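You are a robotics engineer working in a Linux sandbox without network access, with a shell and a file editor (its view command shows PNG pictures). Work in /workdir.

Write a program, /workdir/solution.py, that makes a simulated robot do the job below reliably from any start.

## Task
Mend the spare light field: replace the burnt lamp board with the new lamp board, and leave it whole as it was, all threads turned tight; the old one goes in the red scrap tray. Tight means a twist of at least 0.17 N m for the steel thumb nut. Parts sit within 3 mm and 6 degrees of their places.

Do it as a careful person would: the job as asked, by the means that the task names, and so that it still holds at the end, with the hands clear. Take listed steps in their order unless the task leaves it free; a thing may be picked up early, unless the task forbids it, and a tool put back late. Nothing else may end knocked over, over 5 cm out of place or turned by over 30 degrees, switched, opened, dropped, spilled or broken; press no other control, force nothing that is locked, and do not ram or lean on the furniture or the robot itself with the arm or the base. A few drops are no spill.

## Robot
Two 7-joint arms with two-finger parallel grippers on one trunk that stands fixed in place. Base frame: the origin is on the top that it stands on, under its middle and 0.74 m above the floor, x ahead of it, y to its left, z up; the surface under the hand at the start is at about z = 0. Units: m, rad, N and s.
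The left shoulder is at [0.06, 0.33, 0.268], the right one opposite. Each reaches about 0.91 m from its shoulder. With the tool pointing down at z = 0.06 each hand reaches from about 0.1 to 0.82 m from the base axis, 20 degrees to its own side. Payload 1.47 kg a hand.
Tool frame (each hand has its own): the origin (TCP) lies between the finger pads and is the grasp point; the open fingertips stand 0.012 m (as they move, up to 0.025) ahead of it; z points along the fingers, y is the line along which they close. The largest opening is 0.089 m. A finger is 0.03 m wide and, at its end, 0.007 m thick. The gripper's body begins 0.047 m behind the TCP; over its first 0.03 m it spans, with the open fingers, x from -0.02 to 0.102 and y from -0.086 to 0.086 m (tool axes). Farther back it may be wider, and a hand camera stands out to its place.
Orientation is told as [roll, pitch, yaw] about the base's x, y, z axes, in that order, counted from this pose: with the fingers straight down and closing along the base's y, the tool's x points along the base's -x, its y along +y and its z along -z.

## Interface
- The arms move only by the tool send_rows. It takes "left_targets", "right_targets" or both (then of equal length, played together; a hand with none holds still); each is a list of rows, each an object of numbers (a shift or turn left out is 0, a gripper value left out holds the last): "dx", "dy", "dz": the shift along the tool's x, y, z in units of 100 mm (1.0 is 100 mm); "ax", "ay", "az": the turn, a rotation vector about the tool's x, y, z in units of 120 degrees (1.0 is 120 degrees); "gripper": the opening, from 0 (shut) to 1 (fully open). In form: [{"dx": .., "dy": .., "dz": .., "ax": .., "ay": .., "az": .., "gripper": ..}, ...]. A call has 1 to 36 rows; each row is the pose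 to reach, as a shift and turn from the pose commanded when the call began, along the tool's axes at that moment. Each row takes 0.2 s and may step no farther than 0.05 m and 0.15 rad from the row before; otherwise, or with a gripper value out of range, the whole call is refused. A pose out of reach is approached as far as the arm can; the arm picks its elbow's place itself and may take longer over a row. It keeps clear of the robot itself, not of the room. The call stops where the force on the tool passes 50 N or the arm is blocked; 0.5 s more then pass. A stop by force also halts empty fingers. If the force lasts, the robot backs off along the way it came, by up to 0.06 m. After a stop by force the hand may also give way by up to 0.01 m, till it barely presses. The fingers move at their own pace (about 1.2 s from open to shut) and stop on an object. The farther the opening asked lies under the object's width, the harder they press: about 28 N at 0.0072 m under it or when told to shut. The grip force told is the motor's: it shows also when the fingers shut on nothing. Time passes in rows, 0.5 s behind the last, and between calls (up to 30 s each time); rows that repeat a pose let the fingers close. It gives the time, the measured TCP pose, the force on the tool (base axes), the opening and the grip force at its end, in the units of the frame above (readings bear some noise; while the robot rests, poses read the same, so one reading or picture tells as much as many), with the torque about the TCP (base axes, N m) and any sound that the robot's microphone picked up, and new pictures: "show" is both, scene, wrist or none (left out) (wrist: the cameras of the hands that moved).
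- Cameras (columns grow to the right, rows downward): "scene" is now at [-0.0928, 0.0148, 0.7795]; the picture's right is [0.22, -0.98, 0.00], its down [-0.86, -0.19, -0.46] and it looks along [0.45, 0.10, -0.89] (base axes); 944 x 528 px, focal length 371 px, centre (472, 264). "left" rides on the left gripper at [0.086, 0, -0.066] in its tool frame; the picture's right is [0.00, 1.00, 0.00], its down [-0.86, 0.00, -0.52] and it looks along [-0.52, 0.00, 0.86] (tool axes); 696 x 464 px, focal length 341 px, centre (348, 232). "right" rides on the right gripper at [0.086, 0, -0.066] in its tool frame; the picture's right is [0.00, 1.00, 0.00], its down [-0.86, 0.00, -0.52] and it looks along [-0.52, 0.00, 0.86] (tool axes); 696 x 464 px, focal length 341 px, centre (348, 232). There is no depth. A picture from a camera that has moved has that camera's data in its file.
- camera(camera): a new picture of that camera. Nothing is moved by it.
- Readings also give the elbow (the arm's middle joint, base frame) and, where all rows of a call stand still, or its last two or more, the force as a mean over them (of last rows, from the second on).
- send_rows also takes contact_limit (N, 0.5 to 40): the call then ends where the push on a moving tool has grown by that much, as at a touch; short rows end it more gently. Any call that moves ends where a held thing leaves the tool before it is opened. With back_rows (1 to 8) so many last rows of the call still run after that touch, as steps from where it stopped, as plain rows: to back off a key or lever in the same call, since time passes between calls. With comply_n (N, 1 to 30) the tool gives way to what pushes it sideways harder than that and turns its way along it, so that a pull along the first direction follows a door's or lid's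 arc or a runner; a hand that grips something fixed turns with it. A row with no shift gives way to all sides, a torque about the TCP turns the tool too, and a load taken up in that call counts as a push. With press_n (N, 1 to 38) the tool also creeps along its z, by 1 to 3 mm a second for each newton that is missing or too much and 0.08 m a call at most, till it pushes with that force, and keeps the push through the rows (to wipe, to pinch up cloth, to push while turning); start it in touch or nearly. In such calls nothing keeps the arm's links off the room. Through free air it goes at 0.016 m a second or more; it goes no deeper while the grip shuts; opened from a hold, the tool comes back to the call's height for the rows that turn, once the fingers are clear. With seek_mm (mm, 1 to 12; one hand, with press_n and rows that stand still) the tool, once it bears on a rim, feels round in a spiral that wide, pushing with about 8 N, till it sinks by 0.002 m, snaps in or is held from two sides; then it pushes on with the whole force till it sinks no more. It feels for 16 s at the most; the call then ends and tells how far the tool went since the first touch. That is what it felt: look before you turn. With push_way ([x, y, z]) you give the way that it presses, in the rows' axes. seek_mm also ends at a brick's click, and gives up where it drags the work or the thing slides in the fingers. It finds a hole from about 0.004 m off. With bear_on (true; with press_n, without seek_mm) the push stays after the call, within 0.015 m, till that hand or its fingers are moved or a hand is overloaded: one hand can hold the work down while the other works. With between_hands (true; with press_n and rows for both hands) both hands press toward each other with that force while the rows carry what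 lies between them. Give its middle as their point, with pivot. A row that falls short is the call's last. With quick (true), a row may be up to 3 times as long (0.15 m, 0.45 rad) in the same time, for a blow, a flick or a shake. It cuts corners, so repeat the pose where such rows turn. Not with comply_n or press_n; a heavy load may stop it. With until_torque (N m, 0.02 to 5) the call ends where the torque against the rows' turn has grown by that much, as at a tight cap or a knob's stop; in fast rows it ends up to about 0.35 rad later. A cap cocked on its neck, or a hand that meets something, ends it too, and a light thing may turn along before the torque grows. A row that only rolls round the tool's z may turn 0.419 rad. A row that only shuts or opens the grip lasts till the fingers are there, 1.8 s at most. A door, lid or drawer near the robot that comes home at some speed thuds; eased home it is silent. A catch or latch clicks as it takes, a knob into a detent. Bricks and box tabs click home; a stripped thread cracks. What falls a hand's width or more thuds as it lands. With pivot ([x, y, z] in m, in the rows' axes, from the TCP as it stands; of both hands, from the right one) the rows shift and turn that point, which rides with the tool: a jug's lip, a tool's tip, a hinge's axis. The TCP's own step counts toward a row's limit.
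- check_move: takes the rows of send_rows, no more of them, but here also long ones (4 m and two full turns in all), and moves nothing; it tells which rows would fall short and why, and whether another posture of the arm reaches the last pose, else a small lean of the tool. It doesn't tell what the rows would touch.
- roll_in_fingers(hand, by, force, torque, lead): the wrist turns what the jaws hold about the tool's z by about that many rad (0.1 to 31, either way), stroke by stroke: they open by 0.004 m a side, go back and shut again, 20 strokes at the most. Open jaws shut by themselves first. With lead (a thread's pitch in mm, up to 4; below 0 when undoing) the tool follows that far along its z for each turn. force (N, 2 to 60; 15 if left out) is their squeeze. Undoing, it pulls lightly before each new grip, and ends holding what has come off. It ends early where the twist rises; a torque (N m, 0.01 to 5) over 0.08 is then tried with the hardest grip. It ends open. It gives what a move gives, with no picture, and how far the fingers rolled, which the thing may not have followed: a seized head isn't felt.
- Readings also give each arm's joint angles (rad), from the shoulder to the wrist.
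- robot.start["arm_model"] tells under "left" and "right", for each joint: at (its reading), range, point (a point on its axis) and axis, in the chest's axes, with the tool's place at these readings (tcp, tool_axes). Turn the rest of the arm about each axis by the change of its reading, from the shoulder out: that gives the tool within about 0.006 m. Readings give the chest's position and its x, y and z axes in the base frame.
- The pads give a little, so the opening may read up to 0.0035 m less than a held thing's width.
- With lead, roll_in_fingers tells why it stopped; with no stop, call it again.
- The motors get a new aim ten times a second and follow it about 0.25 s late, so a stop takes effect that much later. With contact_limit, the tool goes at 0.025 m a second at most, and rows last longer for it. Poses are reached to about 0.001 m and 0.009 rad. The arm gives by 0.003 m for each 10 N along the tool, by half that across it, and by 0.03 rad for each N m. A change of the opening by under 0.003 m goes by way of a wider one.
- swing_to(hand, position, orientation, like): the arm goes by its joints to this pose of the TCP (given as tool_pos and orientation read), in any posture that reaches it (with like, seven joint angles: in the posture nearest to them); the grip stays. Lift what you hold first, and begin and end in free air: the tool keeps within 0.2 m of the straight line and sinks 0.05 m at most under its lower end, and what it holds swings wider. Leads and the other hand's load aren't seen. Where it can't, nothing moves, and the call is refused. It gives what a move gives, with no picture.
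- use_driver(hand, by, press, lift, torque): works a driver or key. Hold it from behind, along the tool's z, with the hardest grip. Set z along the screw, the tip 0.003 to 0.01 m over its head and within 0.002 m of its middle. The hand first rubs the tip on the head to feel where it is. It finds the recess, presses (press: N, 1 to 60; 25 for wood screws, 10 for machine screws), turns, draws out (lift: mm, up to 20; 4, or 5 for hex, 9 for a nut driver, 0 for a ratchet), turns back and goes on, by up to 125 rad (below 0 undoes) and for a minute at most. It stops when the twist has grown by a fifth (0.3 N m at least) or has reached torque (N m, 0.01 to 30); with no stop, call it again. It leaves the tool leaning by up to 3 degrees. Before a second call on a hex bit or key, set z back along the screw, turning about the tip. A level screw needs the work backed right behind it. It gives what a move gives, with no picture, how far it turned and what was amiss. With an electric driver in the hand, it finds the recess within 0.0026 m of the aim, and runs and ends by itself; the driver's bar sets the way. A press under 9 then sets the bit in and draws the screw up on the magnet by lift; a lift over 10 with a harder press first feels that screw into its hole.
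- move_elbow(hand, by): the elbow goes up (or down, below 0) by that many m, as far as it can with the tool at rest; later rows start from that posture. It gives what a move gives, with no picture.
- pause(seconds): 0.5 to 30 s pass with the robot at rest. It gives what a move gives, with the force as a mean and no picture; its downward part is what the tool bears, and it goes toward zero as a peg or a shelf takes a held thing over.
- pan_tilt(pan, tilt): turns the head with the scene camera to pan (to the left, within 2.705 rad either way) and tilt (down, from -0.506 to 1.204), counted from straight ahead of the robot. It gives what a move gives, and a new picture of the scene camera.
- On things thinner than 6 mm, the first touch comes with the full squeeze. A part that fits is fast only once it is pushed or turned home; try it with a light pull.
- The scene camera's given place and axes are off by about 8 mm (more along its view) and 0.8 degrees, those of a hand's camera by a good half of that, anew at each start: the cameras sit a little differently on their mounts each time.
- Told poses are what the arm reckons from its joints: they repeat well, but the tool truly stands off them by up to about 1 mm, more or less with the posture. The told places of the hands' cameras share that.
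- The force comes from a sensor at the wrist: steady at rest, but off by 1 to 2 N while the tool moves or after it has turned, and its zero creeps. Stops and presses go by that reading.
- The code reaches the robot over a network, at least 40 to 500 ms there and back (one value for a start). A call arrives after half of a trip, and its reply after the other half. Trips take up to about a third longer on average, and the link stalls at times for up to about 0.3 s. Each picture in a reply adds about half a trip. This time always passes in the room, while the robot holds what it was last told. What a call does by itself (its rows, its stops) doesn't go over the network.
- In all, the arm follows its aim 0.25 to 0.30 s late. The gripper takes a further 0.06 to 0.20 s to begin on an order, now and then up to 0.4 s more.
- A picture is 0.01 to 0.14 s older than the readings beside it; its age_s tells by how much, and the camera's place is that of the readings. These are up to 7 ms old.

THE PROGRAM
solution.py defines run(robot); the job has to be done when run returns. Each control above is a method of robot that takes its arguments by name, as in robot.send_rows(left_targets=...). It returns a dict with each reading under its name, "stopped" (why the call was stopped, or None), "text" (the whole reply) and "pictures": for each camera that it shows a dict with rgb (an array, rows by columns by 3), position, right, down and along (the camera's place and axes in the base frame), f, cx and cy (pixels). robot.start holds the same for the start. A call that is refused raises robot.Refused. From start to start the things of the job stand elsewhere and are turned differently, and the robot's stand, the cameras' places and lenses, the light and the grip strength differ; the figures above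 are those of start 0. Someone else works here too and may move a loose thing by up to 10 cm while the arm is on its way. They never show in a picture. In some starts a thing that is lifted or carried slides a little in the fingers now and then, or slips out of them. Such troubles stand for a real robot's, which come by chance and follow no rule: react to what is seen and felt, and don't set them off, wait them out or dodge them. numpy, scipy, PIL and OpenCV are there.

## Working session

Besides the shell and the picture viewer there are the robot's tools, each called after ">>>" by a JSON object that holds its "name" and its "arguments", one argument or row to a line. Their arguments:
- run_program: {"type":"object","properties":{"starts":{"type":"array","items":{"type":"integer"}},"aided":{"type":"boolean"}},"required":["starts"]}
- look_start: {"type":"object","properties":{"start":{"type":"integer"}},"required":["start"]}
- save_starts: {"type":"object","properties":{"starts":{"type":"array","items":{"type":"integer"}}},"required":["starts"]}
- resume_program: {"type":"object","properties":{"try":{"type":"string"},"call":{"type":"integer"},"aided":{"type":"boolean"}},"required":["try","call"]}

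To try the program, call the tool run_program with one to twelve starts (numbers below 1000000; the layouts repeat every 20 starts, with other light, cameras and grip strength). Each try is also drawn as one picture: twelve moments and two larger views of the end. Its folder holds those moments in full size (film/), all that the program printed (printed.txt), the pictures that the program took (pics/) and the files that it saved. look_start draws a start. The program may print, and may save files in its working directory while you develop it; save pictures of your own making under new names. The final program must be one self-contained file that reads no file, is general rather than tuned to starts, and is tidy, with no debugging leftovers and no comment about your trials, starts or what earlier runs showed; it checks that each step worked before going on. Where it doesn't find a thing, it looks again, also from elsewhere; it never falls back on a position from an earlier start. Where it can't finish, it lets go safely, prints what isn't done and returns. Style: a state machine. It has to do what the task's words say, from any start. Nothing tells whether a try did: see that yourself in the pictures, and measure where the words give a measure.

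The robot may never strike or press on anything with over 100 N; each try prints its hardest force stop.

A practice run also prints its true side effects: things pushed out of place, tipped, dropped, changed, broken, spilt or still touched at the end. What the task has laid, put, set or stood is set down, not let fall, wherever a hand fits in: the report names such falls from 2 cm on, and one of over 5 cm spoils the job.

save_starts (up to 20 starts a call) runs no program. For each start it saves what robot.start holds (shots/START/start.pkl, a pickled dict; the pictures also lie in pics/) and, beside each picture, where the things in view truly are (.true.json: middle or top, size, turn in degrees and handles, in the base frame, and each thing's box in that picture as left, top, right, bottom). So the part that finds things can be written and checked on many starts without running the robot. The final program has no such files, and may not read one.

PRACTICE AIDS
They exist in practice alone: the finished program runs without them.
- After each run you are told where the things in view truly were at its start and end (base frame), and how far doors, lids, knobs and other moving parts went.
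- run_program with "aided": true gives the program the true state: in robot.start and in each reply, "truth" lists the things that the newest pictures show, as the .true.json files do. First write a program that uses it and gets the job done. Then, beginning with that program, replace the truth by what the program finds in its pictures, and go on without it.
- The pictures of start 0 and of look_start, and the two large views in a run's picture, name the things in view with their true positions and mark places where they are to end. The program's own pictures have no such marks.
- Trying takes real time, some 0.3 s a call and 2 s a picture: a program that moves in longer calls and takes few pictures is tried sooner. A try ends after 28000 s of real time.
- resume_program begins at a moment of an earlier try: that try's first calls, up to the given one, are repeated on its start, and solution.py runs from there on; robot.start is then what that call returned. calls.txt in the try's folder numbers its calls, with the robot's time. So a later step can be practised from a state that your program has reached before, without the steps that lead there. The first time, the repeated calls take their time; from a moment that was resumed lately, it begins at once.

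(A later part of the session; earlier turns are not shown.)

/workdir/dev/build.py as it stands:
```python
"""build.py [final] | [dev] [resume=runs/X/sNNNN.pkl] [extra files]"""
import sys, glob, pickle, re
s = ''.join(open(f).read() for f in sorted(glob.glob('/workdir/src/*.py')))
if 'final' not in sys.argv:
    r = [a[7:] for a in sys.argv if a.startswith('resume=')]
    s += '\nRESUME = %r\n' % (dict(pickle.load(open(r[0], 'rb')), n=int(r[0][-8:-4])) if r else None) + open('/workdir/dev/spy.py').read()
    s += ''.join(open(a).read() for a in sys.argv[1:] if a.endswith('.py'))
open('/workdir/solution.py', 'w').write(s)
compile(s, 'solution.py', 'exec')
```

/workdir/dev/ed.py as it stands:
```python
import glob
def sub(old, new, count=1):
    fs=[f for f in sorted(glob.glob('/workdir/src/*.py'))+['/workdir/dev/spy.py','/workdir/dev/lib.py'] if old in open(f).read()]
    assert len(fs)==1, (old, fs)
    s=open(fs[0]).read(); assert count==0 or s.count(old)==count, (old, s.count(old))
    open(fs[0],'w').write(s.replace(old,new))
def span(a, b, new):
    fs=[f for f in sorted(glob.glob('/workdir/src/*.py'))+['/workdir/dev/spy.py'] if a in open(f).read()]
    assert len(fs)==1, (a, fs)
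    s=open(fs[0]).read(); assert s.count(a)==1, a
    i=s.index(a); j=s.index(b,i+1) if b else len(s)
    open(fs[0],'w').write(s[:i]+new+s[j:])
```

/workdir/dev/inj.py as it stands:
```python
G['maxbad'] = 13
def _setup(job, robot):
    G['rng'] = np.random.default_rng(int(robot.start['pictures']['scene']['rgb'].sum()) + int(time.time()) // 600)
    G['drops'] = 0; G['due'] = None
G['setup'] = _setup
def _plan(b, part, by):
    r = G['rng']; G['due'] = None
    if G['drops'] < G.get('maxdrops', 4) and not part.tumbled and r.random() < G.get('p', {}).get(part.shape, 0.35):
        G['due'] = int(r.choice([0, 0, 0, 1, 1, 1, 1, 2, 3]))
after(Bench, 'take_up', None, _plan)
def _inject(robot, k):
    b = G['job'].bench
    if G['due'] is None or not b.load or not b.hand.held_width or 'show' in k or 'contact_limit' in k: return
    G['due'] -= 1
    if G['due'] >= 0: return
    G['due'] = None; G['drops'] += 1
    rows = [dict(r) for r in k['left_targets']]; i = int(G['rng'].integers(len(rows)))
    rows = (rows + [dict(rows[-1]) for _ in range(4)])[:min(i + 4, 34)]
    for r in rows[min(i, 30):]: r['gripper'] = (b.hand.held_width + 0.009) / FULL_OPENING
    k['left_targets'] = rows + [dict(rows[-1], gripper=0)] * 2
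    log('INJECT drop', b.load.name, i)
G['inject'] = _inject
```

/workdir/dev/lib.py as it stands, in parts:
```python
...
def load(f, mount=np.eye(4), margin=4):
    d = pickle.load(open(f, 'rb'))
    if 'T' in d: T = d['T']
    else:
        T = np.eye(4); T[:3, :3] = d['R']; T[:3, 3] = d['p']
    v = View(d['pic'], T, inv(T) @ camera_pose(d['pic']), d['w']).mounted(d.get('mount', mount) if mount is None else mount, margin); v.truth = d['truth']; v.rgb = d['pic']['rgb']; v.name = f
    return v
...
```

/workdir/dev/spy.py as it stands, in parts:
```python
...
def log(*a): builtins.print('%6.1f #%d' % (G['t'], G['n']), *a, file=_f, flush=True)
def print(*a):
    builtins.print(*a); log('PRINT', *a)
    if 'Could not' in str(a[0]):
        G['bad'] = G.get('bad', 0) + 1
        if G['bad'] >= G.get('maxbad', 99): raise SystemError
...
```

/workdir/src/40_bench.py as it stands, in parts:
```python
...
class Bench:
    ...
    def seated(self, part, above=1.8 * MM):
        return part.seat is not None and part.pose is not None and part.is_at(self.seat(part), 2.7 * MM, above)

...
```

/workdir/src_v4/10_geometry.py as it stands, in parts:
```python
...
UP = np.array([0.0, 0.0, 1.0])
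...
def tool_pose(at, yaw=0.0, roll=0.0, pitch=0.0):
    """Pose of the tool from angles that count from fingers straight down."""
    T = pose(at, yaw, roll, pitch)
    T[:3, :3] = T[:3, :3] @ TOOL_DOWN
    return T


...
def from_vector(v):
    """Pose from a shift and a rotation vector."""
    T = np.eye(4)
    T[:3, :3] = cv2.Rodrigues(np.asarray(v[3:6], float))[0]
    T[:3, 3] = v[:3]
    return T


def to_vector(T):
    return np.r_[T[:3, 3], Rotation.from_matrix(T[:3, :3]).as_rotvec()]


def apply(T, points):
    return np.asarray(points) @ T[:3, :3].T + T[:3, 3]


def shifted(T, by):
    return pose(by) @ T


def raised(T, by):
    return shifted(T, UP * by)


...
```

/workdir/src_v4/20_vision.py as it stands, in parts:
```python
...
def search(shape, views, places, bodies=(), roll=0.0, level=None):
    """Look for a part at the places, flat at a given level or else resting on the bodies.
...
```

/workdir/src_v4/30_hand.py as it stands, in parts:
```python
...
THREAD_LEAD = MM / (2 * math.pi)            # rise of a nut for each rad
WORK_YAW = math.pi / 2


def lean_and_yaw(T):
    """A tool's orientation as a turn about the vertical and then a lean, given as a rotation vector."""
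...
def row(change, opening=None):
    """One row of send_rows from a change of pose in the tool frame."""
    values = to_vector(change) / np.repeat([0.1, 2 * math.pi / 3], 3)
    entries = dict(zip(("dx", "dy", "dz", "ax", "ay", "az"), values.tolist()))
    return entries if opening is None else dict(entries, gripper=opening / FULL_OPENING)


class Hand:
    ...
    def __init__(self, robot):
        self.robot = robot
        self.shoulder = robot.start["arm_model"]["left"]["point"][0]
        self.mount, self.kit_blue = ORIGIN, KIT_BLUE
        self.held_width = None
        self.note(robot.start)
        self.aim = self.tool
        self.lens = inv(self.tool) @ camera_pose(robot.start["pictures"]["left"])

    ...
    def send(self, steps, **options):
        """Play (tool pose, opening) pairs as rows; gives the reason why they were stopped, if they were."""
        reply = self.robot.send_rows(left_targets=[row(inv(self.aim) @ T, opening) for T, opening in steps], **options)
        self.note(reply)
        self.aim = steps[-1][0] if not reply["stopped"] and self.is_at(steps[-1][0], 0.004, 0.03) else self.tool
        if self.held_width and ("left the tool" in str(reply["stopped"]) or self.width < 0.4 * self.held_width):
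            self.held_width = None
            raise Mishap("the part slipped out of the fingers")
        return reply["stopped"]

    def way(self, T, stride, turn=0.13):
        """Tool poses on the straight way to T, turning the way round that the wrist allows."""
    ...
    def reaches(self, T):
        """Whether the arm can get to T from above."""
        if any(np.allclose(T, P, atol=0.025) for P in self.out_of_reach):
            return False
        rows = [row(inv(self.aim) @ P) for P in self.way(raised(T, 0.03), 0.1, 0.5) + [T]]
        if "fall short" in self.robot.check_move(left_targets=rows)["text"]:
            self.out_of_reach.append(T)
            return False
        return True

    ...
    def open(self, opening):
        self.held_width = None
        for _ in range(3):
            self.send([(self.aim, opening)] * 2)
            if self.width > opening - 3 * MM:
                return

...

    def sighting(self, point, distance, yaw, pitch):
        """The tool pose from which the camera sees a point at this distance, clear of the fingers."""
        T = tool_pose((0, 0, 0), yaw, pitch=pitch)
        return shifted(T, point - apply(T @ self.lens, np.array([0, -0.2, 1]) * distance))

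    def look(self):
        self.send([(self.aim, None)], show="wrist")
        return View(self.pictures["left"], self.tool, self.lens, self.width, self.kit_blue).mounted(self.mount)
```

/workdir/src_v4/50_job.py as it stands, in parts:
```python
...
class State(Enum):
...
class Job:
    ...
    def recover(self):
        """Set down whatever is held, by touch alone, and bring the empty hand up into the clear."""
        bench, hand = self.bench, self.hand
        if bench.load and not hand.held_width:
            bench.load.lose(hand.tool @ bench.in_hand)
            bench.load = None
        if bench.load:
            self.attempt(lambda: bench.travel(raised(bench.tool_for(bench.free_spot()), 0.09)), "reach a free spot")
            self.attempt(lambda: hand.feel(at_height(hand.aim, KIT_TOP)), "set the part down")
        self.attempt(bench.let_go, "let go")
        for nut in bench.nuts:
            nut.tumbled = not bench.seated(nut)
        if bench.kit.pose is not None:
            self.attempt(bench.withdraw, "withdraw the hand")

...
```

```bash
cd /workdir && cat > /tmp/t.py <<'EOF'
exec(open('dev/lib.py').read())
import re
s=pickle.load(open(sorted(glob.glob('shots/*/start.pkl'))[0],'rb'))
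m=s['arm_model']['left']
np.set_printoptions(precision=3)
for k in m: print(k,np.array(m[k]))
P=np.array(m['point']); print((P-m['tcp'])@np.array(m['tool_axes']).T)
rows=[]
for f in glob.glob('runs/01[3-6]_*/log.txt'):
    for l in open(f):
        if '      . ' in l:
            p=np.array(re.search(r' p \[([^]]*)\]',l)[1].split(),float)/1000; o=eval(re.search(r' o (\[[^]]*\])',l)[1]); q=np.array(re.search(r' q \[([^]]*)\]',l)[1].split(),float); el=eval(re.search(r' el (\[[^]]*\])',l)[1])
            rows.append((p,o,q,el))
rows=rows[::3]
Z=np.array([tool_pose(p,o[2],o[0],o[1])[:3,2] for p,o,q,e in rows]); Pp=np.array([r[0] for r in rows]); Q=np.array([r[2] for r in rows]); E=np.array([r[3] for r in rows])
for L in (0.2,0.22,0.24,0.26,0.28,0.3,0.32):
    d=norm(Pp-L*Z-[0.06,0.33,0.268],axis=1); print(L,np.corrcoef(d,Q[:,3])[0,1])
pickle.dump((Z,Pp,Q,E),open('/tmp/q.pkl','wb'))
EOF
python /tmp/t.py
```

```text
at [ 1.412 -0.858 -0.787  2.214 -0.569  1.607 -2.332]
range [[-3.054  3.054]
 [-2.025  2.059]
 [-3.054  3.054]
 [-0.052  3.159]
 [-3.054  3.054]
 [-1.658  3.107]
 [-3.054  3.054]]
point [[0.06  0.33  0.   ]
 [0.06  0.33  0.   ]
 [0.025 0.549 0.192]
 [0.065 0.531 0.22 ]
 [0.33  0.314 0.297]
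 [0.33  0.314 0.297]
 [0.383 0.259 0.2  ]]
axis [[ 0.     0.    -1.   ]
 [ 0.987  0.159  0.   ]
 [ 0.12  -0.747 -0.654]
 [ 0.624  0.569 -0.536]
 [-0.69   0.723 -0.035]
 [ 0.723  0.69   0.003]
 [-0.002 -0.003  1.   ]]
slides [False False False False False False False]
tcp [0.383 0.259 0.05 ]
tool_axes [[-1.    -0.001 -0.002]
 [-0.001  1.     0.003]
 [ 0.002  0.003 -1.   ]]
[[ 0.323  0.071  0.05 ]
 [ 0.323  0.071  0.05 ]
 [ 0.358  0.29  -0.141]
 [ 0.317  0.272 -0.169]
 [ 0.052  0.055 -0.247]
 [ 0.052  0.055 -0.247]
 [ 0.     0.    -0.15 ]]
0.2 -0.9828616696973038
0.22 -0.9867139999910957
0.24 -0.9890447864641864
0.26 -0.9899565099507397
0.28 -0.9895522289833787
0.3 -0.9879364168335432
0.32 -0.9852153685306186
```

```bash
cd /workdir && cat > /tmp/t.py <<'EOF'
import pickle,numpy as np
from numpy.linalg import norm
Z,Pp,Q,E=pickle.load(open('/tmp/q.pkl','rb'))
W=Pp-0.25*Z-[0.06,0.33,0.268]
d=norm(W,axis=1)
for a in np.arange(0.16,0.32,0.01):
    k=(d>=a)&(d<a+0.01)
    if k.any(): print('%.2f'%a,k.sum(),'q4',Q[k,3].min(),Q[k,3].max(),'el',E[k,2].min().round(2),np.median(E[k,2]).round(2),'q3',np.abs(Q[k,2]).max())
EOF
python /tmp/t.py
```

```text
0.18 16 q4 3.1 3.2 el 0.2 0.24 q3 1.9
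0.19 16 q4 3.0 3.2 el 0.21 0.43 q3 1.6
0.20 32 q4 3.1 3.2 el 0.4 0.45 q3 0.7
0.21 66 q4 2.9 3.1 el 0.46 0.48 q3 2.8
0.22 12 q4 3.0 3.1 el 0.5 0.5 q3 0.7
0.23 26 q4 3.0 3.1 el 0.35 0.52 q3 2.5
0.24 87 q4 3.0 3.1 el 0.46 0.52 q3 1.5
0.25 83 q4 2.9 3.0 el 0.36 0.51 q3 2.2
0.26 186 q4 2.8 3.0 el 0.36 0.51 q3 2.6
0.27 135 q4 2.8 2.9 el 0.42 0.52 q3 2.8
0.28 366 q4 2.7 2.9 el 0.35 0.55 q3 2.7
0.29 378 q4 2.6 2.9 el 0.33 0.55 q3 2.7
0.30 74 q4 2.6 2.9 el 0.42 0.56 q3 2.1
0.31 172 q4 2.6 2.8 el 0.43 0.55 q3 2.7
```

```bash
cd /workdir && cat > /tmp/e.py <<'EOF'
exec(open('dev/ed.py').read())
sub('''    """One row of send_rows from a change of pose in the tool frame."""
    values = to_vector(change) / np.repeat([0.1, 2 * math.pi / 3], 3)
''','''    """One row of send_rows from a shift and a rotation vector in the tool frame."""
    values = change / np.repeat([0.1, 2 * math.pi / 3], 3)
''')
sub('''        reply = self.robot.send_rows(left_targets=[row(inv(self.aim) @ T, opening) for T, opening in steps], **options)
''','''        rows = [row(to_vector(inv(self.aim) @ T), opening) for T, opening in steps]
        reply = self.robot.send_rows(left_targets=rows, **options)
''')
sub('''        rows = [row(inv(self.aim) @ P) for P in self.way(raised(T, 0.03), 0.1, 0.5) + [T]]
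        if "fall short" in self.robot.check_move(left_targets=rows)["text"]:
''','''        changes = [to_vector(inv(self.aim) @ P) for P in self.way(raised(T, 0.03), 0.1, 0.5) + [T]]
        for before, change in zip(changes, changes[1:]):
            if norm(change[3:] - before[3:]) > math.pi:         # go on past the half turn, not back round
                change[3:] *= 1 - 2 * math.pi / norm(change[3:])
        if "fall short" in self.robot.check_move(left_targets=[row(change) for change in changes])["text"]:
''')
sub('''        self.shoulder = robot.start["arm_model"]["left"]["point"][0]
''','''        self.shoulder = np.add(robot.start["chest position"], robot.start["arm_model"]["left"]["point"][0])
''')
span('    def sighting(self','    def look(self','''    def sighting(self, point, distance, yaw, pitch):
        """The tool pose from which the camera sees a point at this distance, clear of the fingers.

        Near the shoulder, where the arm cannot fold any tighter, the tool leans outward.
        """
        outward = np.cross(UP, point - self.shoulder)
        for lean in np.arange(0, 0.8, 0.05):
            T = from_vector(np.r_[0, 0, 0, lean * outward / norm(outward)]) @ tool_pose((0, 0, 0), yaw, pitch=pitch)
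            T = shifted(T, point - apply(T @ self.lens, np.array([0, -0.2, 1]) * distance))
            if norm(apply(T, WRIST) - self.shoulder) > TIGHTEST_FOLD:
                break
        return T

''')
sub('''WORK_YAW = math.pi / 2
''','''WORK_YAW = math.pi / 2
WRIST = (0, 0, -0.25)                       # in the tool frame
TIGHTEST_FOLD = 0.22                        # least distance from the shoulder to the wrist
''')
sub('''            nut.tumbled = not bench.seated(nut)
''','''            nut.tumbled = State.SURVEY not in self.pending and not bench.seated(nut)
''')
EOF
python /tmp/e.py; python - <<'EOF'
import pickle,glob
s=pickle.load(open(sorted(glob.glob('/workdir/shots/*/start.pkl'))[0],'rb')); print(list(s))
EOF
cat dev/t9.py; python dev/build.py dev dev/inj.py && python dev/t9.py
```

```text
['stopped', 'text', 'time_s', 'left_tool_pos', 'left_orientation', 'left_contact_force', 'left_torque', 'left_grip_width', 'left_grasp_force', 'left_joint angles', 'left_elbow', 'right_tool_pos', 'right_orientation', 'right_contact_force', 'right_torque', 'right_grip_width', 'right_grasp_force', 'right_joint angles', 'right_elbow', 'chest position', 'chest axes', 'head pan, tilt', 'pictures', 'arm_model']
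# smoke test of survey-free code paths on logged views
exec(open('/workdir/dev/lib.py').read())
class H: width=0.024
run='014_start3'
b=Bench(H())
def setp(n):
    v=V(run,n)
    for p,k in zip(b.parts,NAMES): p.pose=v.P[k]
    return v
setp(175); nut=b.nuts[1]; nut.tumbled=True
q=[[171,173],[175,177]]*3
b.views_of=lambda *a,**k:[V(run,n) for n in q.pop(0)]
t=time.time(); print(b.spot(nut,[V(run,n) for n in (175,177)],area((0.346,0.22,0),(0.12,0.12))),NUT.middle(nut.pose),nut.pose[:3,2],time.time()-t)
H.reaches=lambda s,T:True
t=time.time(); g=b.choose_grip(nut); print(g.cost,np.degrees(tool_angles(nut.pose@g.tool)),time.time()-t)
b.load=nut; b.in_hand=inv(g.tool); b.opening=0.036; s=b.free_spot(); print(s,np.degrees(tool_angles(b.tool_for(s))))
run='014_start14'
for n in nums(run):
    d=pickle.load(open('/workdir/runs/%s/v%04d.pkl'%(run,n),'rb'))
    if d['load'] in (5,6,7,8) and n<200:
        setp(n); b.load=b.parts[d['load']]; b.in_hand=d['in_hand']; b.opening=b.load.grips[0].opening; t=time.time()
        print(n,b.load.name,b.free_spot()[:3,3]*1000,round(time.time()-t,2))
b.load=None; setp(343); print((b.frame.pose@b.choose_grip(b.frame).tool)[:3,3])
for s in (0,5,10,16):
    d=pickle.load(open('/workdir/shots/%d/start.pkl'%s,'rb')); T,q=search(KIT,[View(d['pictures']['scene'])],area((0.38,0),(0.25,0.4)),level=0.0)[0]; print(T[:2,3],q)
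True [0.35 0.22 0.02] [ 0.01 -1.    0.  ] 11.478807926177979
1.253941916244324 [ 90.45  -0.   -29.76] 0.040630340576171875
[[-0.    1.   -0.    0.35]
 [-1.   -0.   -0.    0.23]
 [ 0.    0.    1.    0.01]
 [ 0.    0.    0.    1.  ]] [90. -0. 60.]
62 thumb nut [ 307.18 -129.84    9.  ] 0.02
65 thumb nut [ 307.19 -129.84    9.01] 0.02
67 thumb nut [ 307.14 -129.84    9.04] 0.02
112 thumb nut [336.75 122.45   9.01] 0.02
115 thumb nut [336.79 122.45   9.03] 0.02
117 thumb nut [336.7  122.45   9.06] 0.02
152 frame [366.29  -2.85   9.  ] 0.01
156 frame [366.29  -2.85   9.  ] 0.01
158 frame [366.29  -2.85   9.  ] 0.01
194 pane [225.33 179.81   9.  ] 0.01
198 pane [225.33 179.81   9.  ] 0.01
[ 0.43 -0.04  0.04]
[0.3  0.03] 0.4714786842468282
[0.36 0.09] 0.7419209047170123
[ 0.35 -0.04] 0.6754598591114651
[ 0.32 -0.02] 0.4790979988536236
```

>>> {"name": "run_program", "arguments": {
  "starts": [25,28,29,30,31,32,33],
  "aided": true
}}

```text
start 25: the program ran to its end; ended at 1117 s after 569 calls; force stops 0; side effects: none; picture: runs/017_start25/film.png
truly, at the start (base frame, m): light field housing middle [0.288, 0.095, 0.036], turned -90.0 degrees; new lamp board middle [0.438, 0.249, 0.018], turned 69.0 degrees; opal pane middle [0.288, 0.095, 0.049], turned -90.0 degrees; wooden field frame middle [0.288, 0.095, 0.054], turned -90.0 degrees; steel thumb nut middle [0.288, 0.163, 0.057], turned -90.0 degrees; steel thumb nut middle [0.288, 0.027, 0.057], turned -90.0 degrees; scrap tray top [0.275, -0.105, 0.013], turned 90.0 degrees; red scrap tray middle [0.275, -0.105, 0.02], turned -90.0 degrees; light field leaflet middle [0.628, 0.129, 0.133], turned -90.0 degrees; repair kit board middle [0.35, 0.095, 0.005], turned -90.0 degrees
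truly, at the end (base frame, m): light field housing middle [0.287, 0.095, 0.036], turned -90.0 degrees; opal pane middle [0.288, 0.095, 0.049], turned -90.0 degrees; wooden field frame middle [0.288, 0.095, 0.054], turned -90.0 degrees; steel thumb nut middle [0.288, 0.163, 0.057], turned 161.0 degrees; steel thumb nut middle [0.287, 0.027, 0.057], turned -119.0 degrees; burnt lamp board middle [0.275, -0.105, 0.022], turned -90.0 degrees; scrap tray top [0.275, -0.105, 0.013], turned 90.0 degrees; repair kit board middle [0.35, 0.095, 0.005], turned -90.0 degrees; light field leaflet middle [0.628, 0.129, 0.133], turned -90.0 degrees; red scrap tray middle [0.275, -0.105, 0.02], turned -90.0 degrees
Could not turn the first thumb nut tight yet: the part slipped out of the fingers
Done: the light field is closed with the new lamp board, and the burnt one lies in the scrap tray.

start 28: the program ran to its end; ended at 1004 s after 562 calls; force stops 0; side effects: none; picture: runs/017_start28/film.png
truly, at the start (base frame, m): light field housing middle [0.288, 0.095, 0.036], turned -90.0 degrees; new lamp board middle [0.43, 0.295, 0.018], turned -90.0 degrees; opal pane middle [0.288, 0.095, 0.049], turned -90.0 degrees; wooden field frame middle [0.288, 0.095, 0.054], turned -90.0 degrees; steel thumb nut middle [0.288, 0.163, 0.057], turned -90.0 degrees; steel thumb nut middle [0.288, 0.027, 0.057], turned -90.0 degrees; scrap tray top [0.275, -0.105, 0.013], turned 90.0 degrees; red scrap tray middle [0.275, -0.105, 0.02], turned -90.0 degrees; repair kit board middle [0.35, 0.095, 0.005], turned -90.0 degrees; light field leaflet middle [0.605, 0.095, 0.133], turned -90.0 degrees; ring binder middle [0.605, 0.755, 0.159], turned -90.0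 degrees; green cloth middle [0.258, 0.632, 0.019], its own corners [[0.296, 0.69, 0.001], [0.358, 0.654, 0.003], [0.192, 0.609, 0.001], [0.227, 0.702, 0.003]], 24% lying open
truly, at the end (base frame, m): light field housing middle [0.288, 0.096, 0.036], turned -89.0 degrees; opal pane middle [0.289, 0.096, 0.049], turned -89.0 degrees; wooden field frame middle [0.289, 0.096, 0.054], turned -89.0 degrees; steel thumb nut middle [0.287, 0.164, 0.057], turned 100.0 degrees; steel thumb nut middle [0.289, 0.028, 0.057], turned -176.0 degrees; burnt lamp board middle [0.274, -0.105, 0.022], turned -90.0 degrees; scrap tray top [0.275, -0.105, 0.013], turned 90.0 degrees; repair kit board middle [0.35, 0.095, 0.005], turned -90.0 degrees; light field leaflet middle [0.605, 0.095, 0.133], turned -90.0 degrees; red scrap tray middle [0.275, -0.105, 0.02], turned -90.0 degrees
Could not take off the pane yet: the part slipped out of the fingers
Could not take off the pane yet: the part slipped out of the fingers
Done: the light field is closed with the new lamp board, and the burnt one lies in the scrap tray.

start 29: the program ran to its end; ended at 1284 s after 764 calls; force stops 0; side effects: none; picture: runs/017_start29/film.png
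truly, at the start (base frame, m): light field housing middle [0.238, 0.045, 0.036], turned -90.0 degrees; new lamp board middle [0.4, 0.263, 0.018], turned -91.0 degrees; opal pane middle [0.238, 0.045, 0.049], turned -90.0 degrees; wooden field frame middle [0.238, 0.045, 0.054], turned -90.0 degrees; steel thumb nut middle [0.238, 0.113, 0.057], turned -90.0 degrees; steel thumb nut middle [0.238, -0.023, 0.057], turned -90.0 degrees; scrap tray top [0.225, -0.155, 0.013], turned 90.0 degrees; light field leaflet middle [0.554, 0.004, 0.133], turned -90.0 degrees; red scrap tray middle [0.225, -0.155, 0.02], turned -90.0 degrees; repair kit board middle [0.3, 0.045, 0.005], turned -90.0 degrees
truly, at the end (base frame, m): light field housing middle [0.238, 0.046, 0.036], turned -90.0 degrees; opal pane middle [0.238, 0.045, 0.049], turned -90.0 degrees; wooden field frame middle [0.239, 0.046, 0.054], turned -90.0 degrees; steel thumb nut middle [0.239, 0.114, 0.057], turned -94.0 degrees; steel thumb nut middle [0.238, -0.022, 0.057], turned 48.0 degrees; burnt lamp board middle [0.226, -0.155, 0.022], turned -90.0 degrees; scrap tray top [0.225, -0.155, 0.013], turned 90.0 degrees; repair kit board middle [0.3, 0.045, 0.005], turned -90.0 degrees; light field leaflet middle [0.554, 0.004, 0.133], turned -90.0 degrees; red scrap tray middle [0.225, -0.155, 0.02], turned -90.0 degrees
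Could not undo the first thumb nut yet: the part slipped out of the fingers
Could not put the pane back yet: the part slipped out of the fingers
Could not put the pane back yet: the part slipped out of the fingers
Could not put the frame back yet: the part slipped out of the fingers
Could not put the frame back yet: the frame does not sit in its place
Done: the light field is closed with the new lamp board, and the burnt one lies in the scrap tray.

start 30: the program ran to its end; ended at 1148 s after 613 calls; force stops 0; side effects: none; picture: runs/017_start30/film.png
truly, at the start (base frame, m): light field housing middle [0.288, -0.055, 0.036], turned -90.0 degrees; new lamp board middle [0.44, 0.172, 0.018], turned -23.0 degrees; opal pane middle [0.288, -0.055, 0.049], turned -90.0 degrees; wooden field frame middle [0.288, -0.055, 0.054], turned -90.0 degrees; steel thumb nut middle [0.288, 0.013, 0.057], turned -90.0 degrees; steel thumb nut middle [0.288, -0.123, 0.057], turned -90.0 degrees; scrap tray top [0.275, -0.255, 0.013], turned 90.0 degrees; light field leaflet middle [0.613, -0.01, 0.133], turned -90.0 degrees; repair kit board middle [0.35, -0.055, 0.005], turned -90.0 degrees; red scrap tray middle [0.275, -0.255, 0.02], turned -90.0 degrees
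truly, at the end (base frame, m): light field housing middle [0.288, -0.055, 0.036], turned -90.0 degrees; opal pane middle [0.288, -0.055, 0.049], turned -90.0 degrees; wooden field frame middle [0.288, -0.055, 0.054], turned -90.0 degrees; steel thumb nut middle [0.288, 0.013, 0.057], turned 27.0 degrees; steel thumb nut middle [0.288, -0.123, 0.057], turned 157.0 degrees; burnt lamp board middle [0.276, -0.255, 0.022], turned -90.0 degrees; scrap tray top [0.275, -0.255, 0.013], turned 90.0 degrees; repair kit board middle [0.35, -0.055, 0.005], turned -90.0 degrees; light field leaflet middle [0.613, -0.01, 0.133], turned -90.0 degrees; red scrap tray middle [0.275, -0.255, 0.02], turned -90.0 degrees
Could not undo the first thumb nut yet: the part slipped out of the fingers
Could not undo the second thumb nut yet: the part slipped out of the fingers
Could not take off the pane yet: the part slipped out of the fingers
Done: the light field is closed with the new lamp board, and the burnt one lies in the scrap tray.

start 31: the program ran to its end; ended at 1359 s after 766 calls; force stops 0; side effects: none; picture: runs/017_start31/film.png
truly, at the start (base frame, m): light field housing middle [0.224, 0.048, 0.036], turned -90.0 degrees; new lamp board middle [0.391, 0.109, 0.018], turned -94.0 degrees; opal pane middle [0.224, 0.048, 0.049], turned -90.0 degrees; wooden field frame middle [0.224, 0.048, 0.054], turned -90.0 degrees; steel thumb nut middle [0.224, 0.116, 0.057], turned -90.0 degrees; steel thumb nut middle [0.225, -0.02, 0.057], turned -90.0 degrees; scrap tray top [0.212, -0.152, 0.013], turned 90.0 degrees; light field leaflet middle [0.568, 0.179, 0.133], turned -86.0 degrees; red scrap tray middle [0.212, -0.152, 0.02],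 turned -90.0 degrees; repair kit board middle [0.286, 0.049, 0.005], turned -90.0 degrees; ring binder middle [0.555, 0.705, 0.159], turned -90.0 degrees
truly, at the end (base frame, m): light field housing middle [0.223, 0.048, 0.036], turned -90.0 degrees; opal pane middle [0.223, 0.048, 0.049], turned -90.0 degrees; wooden field frame middle [0.224, 0.048, 0.054], turned -90.0 degrees; steel thumb nut middle [0.223, 0.116, 0.057], turned -48.0 degrees; steel thumb nut middle [0.224, -0.02, 0.057], turned -172.0 degrees; burnt lamp board middle [0.212, -0.152, 0.022], turned -90.0 degrees; scrap tray top [0.212, -0.152, 0.013], turned 90.0 degrees; repair kit board middle [0.286, 0.048, 0.005], turned -90.0 degrees; red scrap tray middle [0.212, -0.152, 0.02], turned -90.0 degrees; light field leaflet middle [0.568, 0.179, 0.133], turned -86.0 degrees
Could not undo the second thumb nut yet: the part slipped out of the fingers
Could not fit the new lamp board yet: the part slipped out of the fingers
Could not put the frame back yet: the part slipped out of the fingers
Could not put the frame back yet: the part slipped out of the fingers
Could not put the frame back yet: the frame is no longer where it was
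Could not put the frame back yet: the part slipped out of the fingers
Done: the light field is closed with the new lamp board, and the burnt one lies in the scrap tray.

start 32: the program ran to its end; ended at 89 s after 40 calls; force stops 0; side effects: none; picture: runs/017_start32/film.png
truly, at the start (base frame, m): light field housing middle [0.288, 0.095, 0.036], turned -90.0 degrees; new lamp board middle [0.433, 0.146, 0.018], turned 8.0 degrees; opal pane middle [0.288, 0.095, 0.049], turned -90.0 degrees; wooden field frame middle [0.288, 0.095, 0.054], turned -90.0 degrees; steel thumb nut middle [0.288, 0.163, 0.057], turned -90.0 degrees; steel thumb nut middle [0.288, 0.027, 0.057], turned -90.0 degrees; scrap tray top [0.275, -0.105, 0.013], turned 90.0 degrees; light field leaflet middle [0.621, 0.106, 0.133], turned -93.0 degrees; ring binder middle [0.605, 0.755, 0.159], turned -90.0 degrees; green cloth middle [0.258, 0.632, 0.019], its own corners [[0.296, 0.69, 0.001], [0.358, 0.655, 0.003], [0.192, 0.609, 0.001], [0.227, 0.702, 0.003]], 24% lying open; repair kit board middle [0.35, 0.095, 0.005], turned -90.0 degrees; red scrap tray middle [0.275, -0.105, 0.02], turned -90.0 degrees
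truly, at the end (base frame, m): light field housing middle [0.288, 0.095, 0.036], turned -90.0 degrees; new lamp board middle [0.433, 0.146, 0.018], turned 8.0 degrees; opal pane middle [0.288, 0.095, 0.049], turned -90.0 degrees; wooden field frame middle [0.288, 0.095, 0.054], turned -90.0 degrees; steel thumb nut middle [0.288, 0.163, 0.057], turned -90.0 degrees; steel thumb nut middle [0.288, 0.027, 0.057], turned -90.0 degrees; scrap tray top [0.275, -0.105, 0.013], turned 90.0 degrees; light field leaflet middle [0.621, 0.106, 0.133], turned -93.0 degrees; red scrap tray middle [0.275, -0.105, 0.02], turned -90.0 degrees; repair kit board middle [0.35, 0.095, 0.005], turned -90.0 degrees
Could not find the light field and the kit yet: the kit board is nowhere to be seen
Could not find the light field and the kit yet: the kit board is nowhere to be seen
Could not find the light field and the kit yet: the kit board is nowhere to be seen
Could not find the light field and the kit yet: the kit board is nowhere to be seen
Could not find the light field and the kit yet: the kit board is nowhere to be seen
Could not find the light field and the kit yet: the kit board is nowhere to be seen
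Could not find the light field and the kit yet: the kit board is nowhere to be seen
Could not find the light field and the kit yet: the kit board is nowhere to be seen
Not done: find the light field and the kit; undo the first thumb nut; undo the second thumb nut; take off the frame; take off the pane; lay the burnt lamp board in the scrap tray; fit the new lamp board; put the pane back; put the frame back; turn the first thumb nut tight; turn the second thumb nut tight; check the finished work

start 33: the program ran to its end; ended at 1193 s after 670 calls; force stops 0; side effects: none; picture: runs/017_start33/film.png
truly, at the start (base frame, m): light field housing middle [0.238, -0.005, 0.036], turned -90.0 degrees; new lamp board middle [0.386, 0.118, 0.018], turned -96.0 degrees; opal pane middle [0.238, -0.005, 0.049], turned -90.0 degrees; wooden field frame middle [0.238, -0.005, 0.054], turned -90.0 degrees; steel thumb nut middle [0.238, 0.063, 0.057], turned -90.0 degrees; steel thumb nut middle [0.238, -0.073, 0.057], turned -90.0 degrees; scrap tray top [0.225, -0.205, 0.013], turned 90.0 degrees; light field leaflet middle [0.556, 0.009, 0.133], turned -91.0 degrees; repair kit board middle [0.3, -0.005, 0.005], turned -90.0 degrees; red scrap tray middle [0.225, -0.205, 0.02], turned -90.0 degrees
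truly, at the end (base frame, m): light field housing middle [0.15, 0.004, 0.032], turned -90.0 degrees; new lamp board middle [0.151, 0.004, 0.023], turned -90.0 degrees; opal pane middle [0.239, -0.005, 0.039], turned -90.0 degrees; wooden field frame middle [0.239, 0.177, 0.019], turned -90.0 degrees; steel thumb nut middle [0.35, 0.209, 0.016], turned 175.0 degrees; steel thumb nut middle [0.318, -0.156, 0.016], turned -132.0 degrees; burnt lamp board middle [0.226, -0.205, 0.022], turned -90.0 degrees; scrap tray top [0.225, -0.205, 0.013], turned 90.0 degrees; repair kit board middle [0.3, -0.005, 0.005], turned -90.0 degrees; light field leaflet middle [0.556, 0.009, 0.133], turned -91.0 degrees; red scrap tray middle [0.225, -0.205, 0.02], turned -90.0 degrees
Could not lay the burnt lamp board in the scrap tray yet: the part slipped out of the fingers
Could not fit the new lamp board yet: the part slipped out of the fingers
Could not put the pane back yet: the pane is nowhere to be seen
Could not put the pane back yet: the pane is nowhere to be seen
Could not put the pane back yet: the pane is nowhere to be seen
Could not put the pane back yet: the pane is nowhere to be seen
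Could not put the pane back yet: the pane is nowhere to be seen
Could not put the pane back yet: the pane is nowhere to be seen
Could not put the pane back yet: the pane is nowhere to be seen
Could not put the pane back yet: the pane is nowhere to be seen
Not done: put the pane back; put the frame back; turn the first thumb nut tight; turn the second thumb nut tight; check the finished work
```

```bash
cd /workdir; python dev/sum.py 017; grep -h END runs/017_*/log.txt
```

```text
017_start25 1117.3 el 0.35 F3 tz [0.29, 0.31] q [(0.46, 'nut#348')] |new 0 |pan 1 |fra NC#307 2 |thu INJ-thu <#365 slip> |thu -0 |thu -0 DONE
017_start28 1004.0 el 0.43 F4 tz [0.27, 0.36] q [(0.57, 'red#543')] NC#80 INJ-pan <#206 slip> INJ-pan <#231 slip> slid#269[0 0 5] |new 1 |pan slid#330[ 0 -1  9] 0 |fra 3 |thu 0 |thu -1 DONE
017_start29 1284.0 el 0.33 F5 tz [0.27, 0.34] q [(0.59, 'new#229')] <#64 slip> slid#261[0 0 3] |new 0 |pan INJ-pan <#354 slip> |pan INJ-pan <#382 slip> |pan 0 |fra INJ-fra <#448 slip> |fra 0 slid#507[ 0 -1 -4] 8 <#513 frame does not sit in its place> |fra 0 3 |thu -1 |thu -0 DONE
017_start30 1147.9 el 0.42 F5 tz [0.31, 0.28] q [(0.55, 'red#28')] INJ-thu <#65 slip> INJ-thu <#144 slip> INJ-pan <#270 slip> |new 1 |pan 1 |fra -0 |thu -0 |thu 1 DONE
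017_start31 1358.8 el 0.39 F5 tz [0.27, 0.3] q [(0.49, 'red#230')] <#110 slip> |new INJ-new <#272 slip> |new -0 0 |pan 1 |fra INJ-fra <#393 slip> |fra -0 INJ-fra <#446 slip> |fra -0 <#490 frame is no longer where it was> |fra NC#499 INJ-fra <#524 slip> |fra 0 0 |thu -0 |thu -0 DONE
017_start32 88.5 el 0.56 F0 tz [] q [] <#3 kit board is nowhere to be seen> <#8 kit board is nowhere to be seen> <#13 kit board is nowhere to be seen> <#18 kit board is nowhere to be seen> <#23 kit board is nowhere to be seen> <#28 kit board is nowhere to be seen> <#33 kit board is nowhere to be seen> <#38 kit board is nowhere to be seen> <#40 find light field and kit; undo first thumb nut; un>
017_start33 1193.4 el 0.47 F2 tz [] q [(0.49, 'nut#75')] INJ-bur <#229 slip> |new INJ-new <#288 slip> |new 0 -0 |pan INJ-pan slid#374[0 0 3] slid#379[ 0  0 -3] 5 NC#385 NC#393 NC#397 NC#407 NC#417 NC#422 <#422 pane is nowhere to be seen> |pan NC#435 NC#439 NC#449 NC#459 <#459 pane is nowhere to be seen> |pan NC#472 NC#476 NC#486 NC#496 <#496 pane is nowhere to be seen> |pan NC#509 NC#519 NC#529 <#529 pane is nowhere to be seen> |pan NC#542 NC#552 NC#562 <#562 pane is nowhere to be seen> |pan NC#575 NC#579 NC#589 NC#599 <#599 pane is nowhere to be seen> |pan NC#612 NC#622 NC#632 <#632 pane is nowhere to be seen> |pan NC#645 NC#655 NC#665 <#665 pane is nowhere to be seen> <#670 put pane back; put frame back; turn first thumb nu>
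1117.3 #569 END cpu 83.954794695 rss 275
1004.0 #562 END cpu 76.860013366 rss 254
1284.0 #764 END cpu 114.56607509 rss 302
1147.9 #613 END cpu 108.46577323400001 rss 278
1358.8 #766 END cpu 119.708379763 rss 279
  88.5 #40 END cpu 24.733704035000002 rss 189
1193.4 #670 END cpu 149.473548803 rss 264
```

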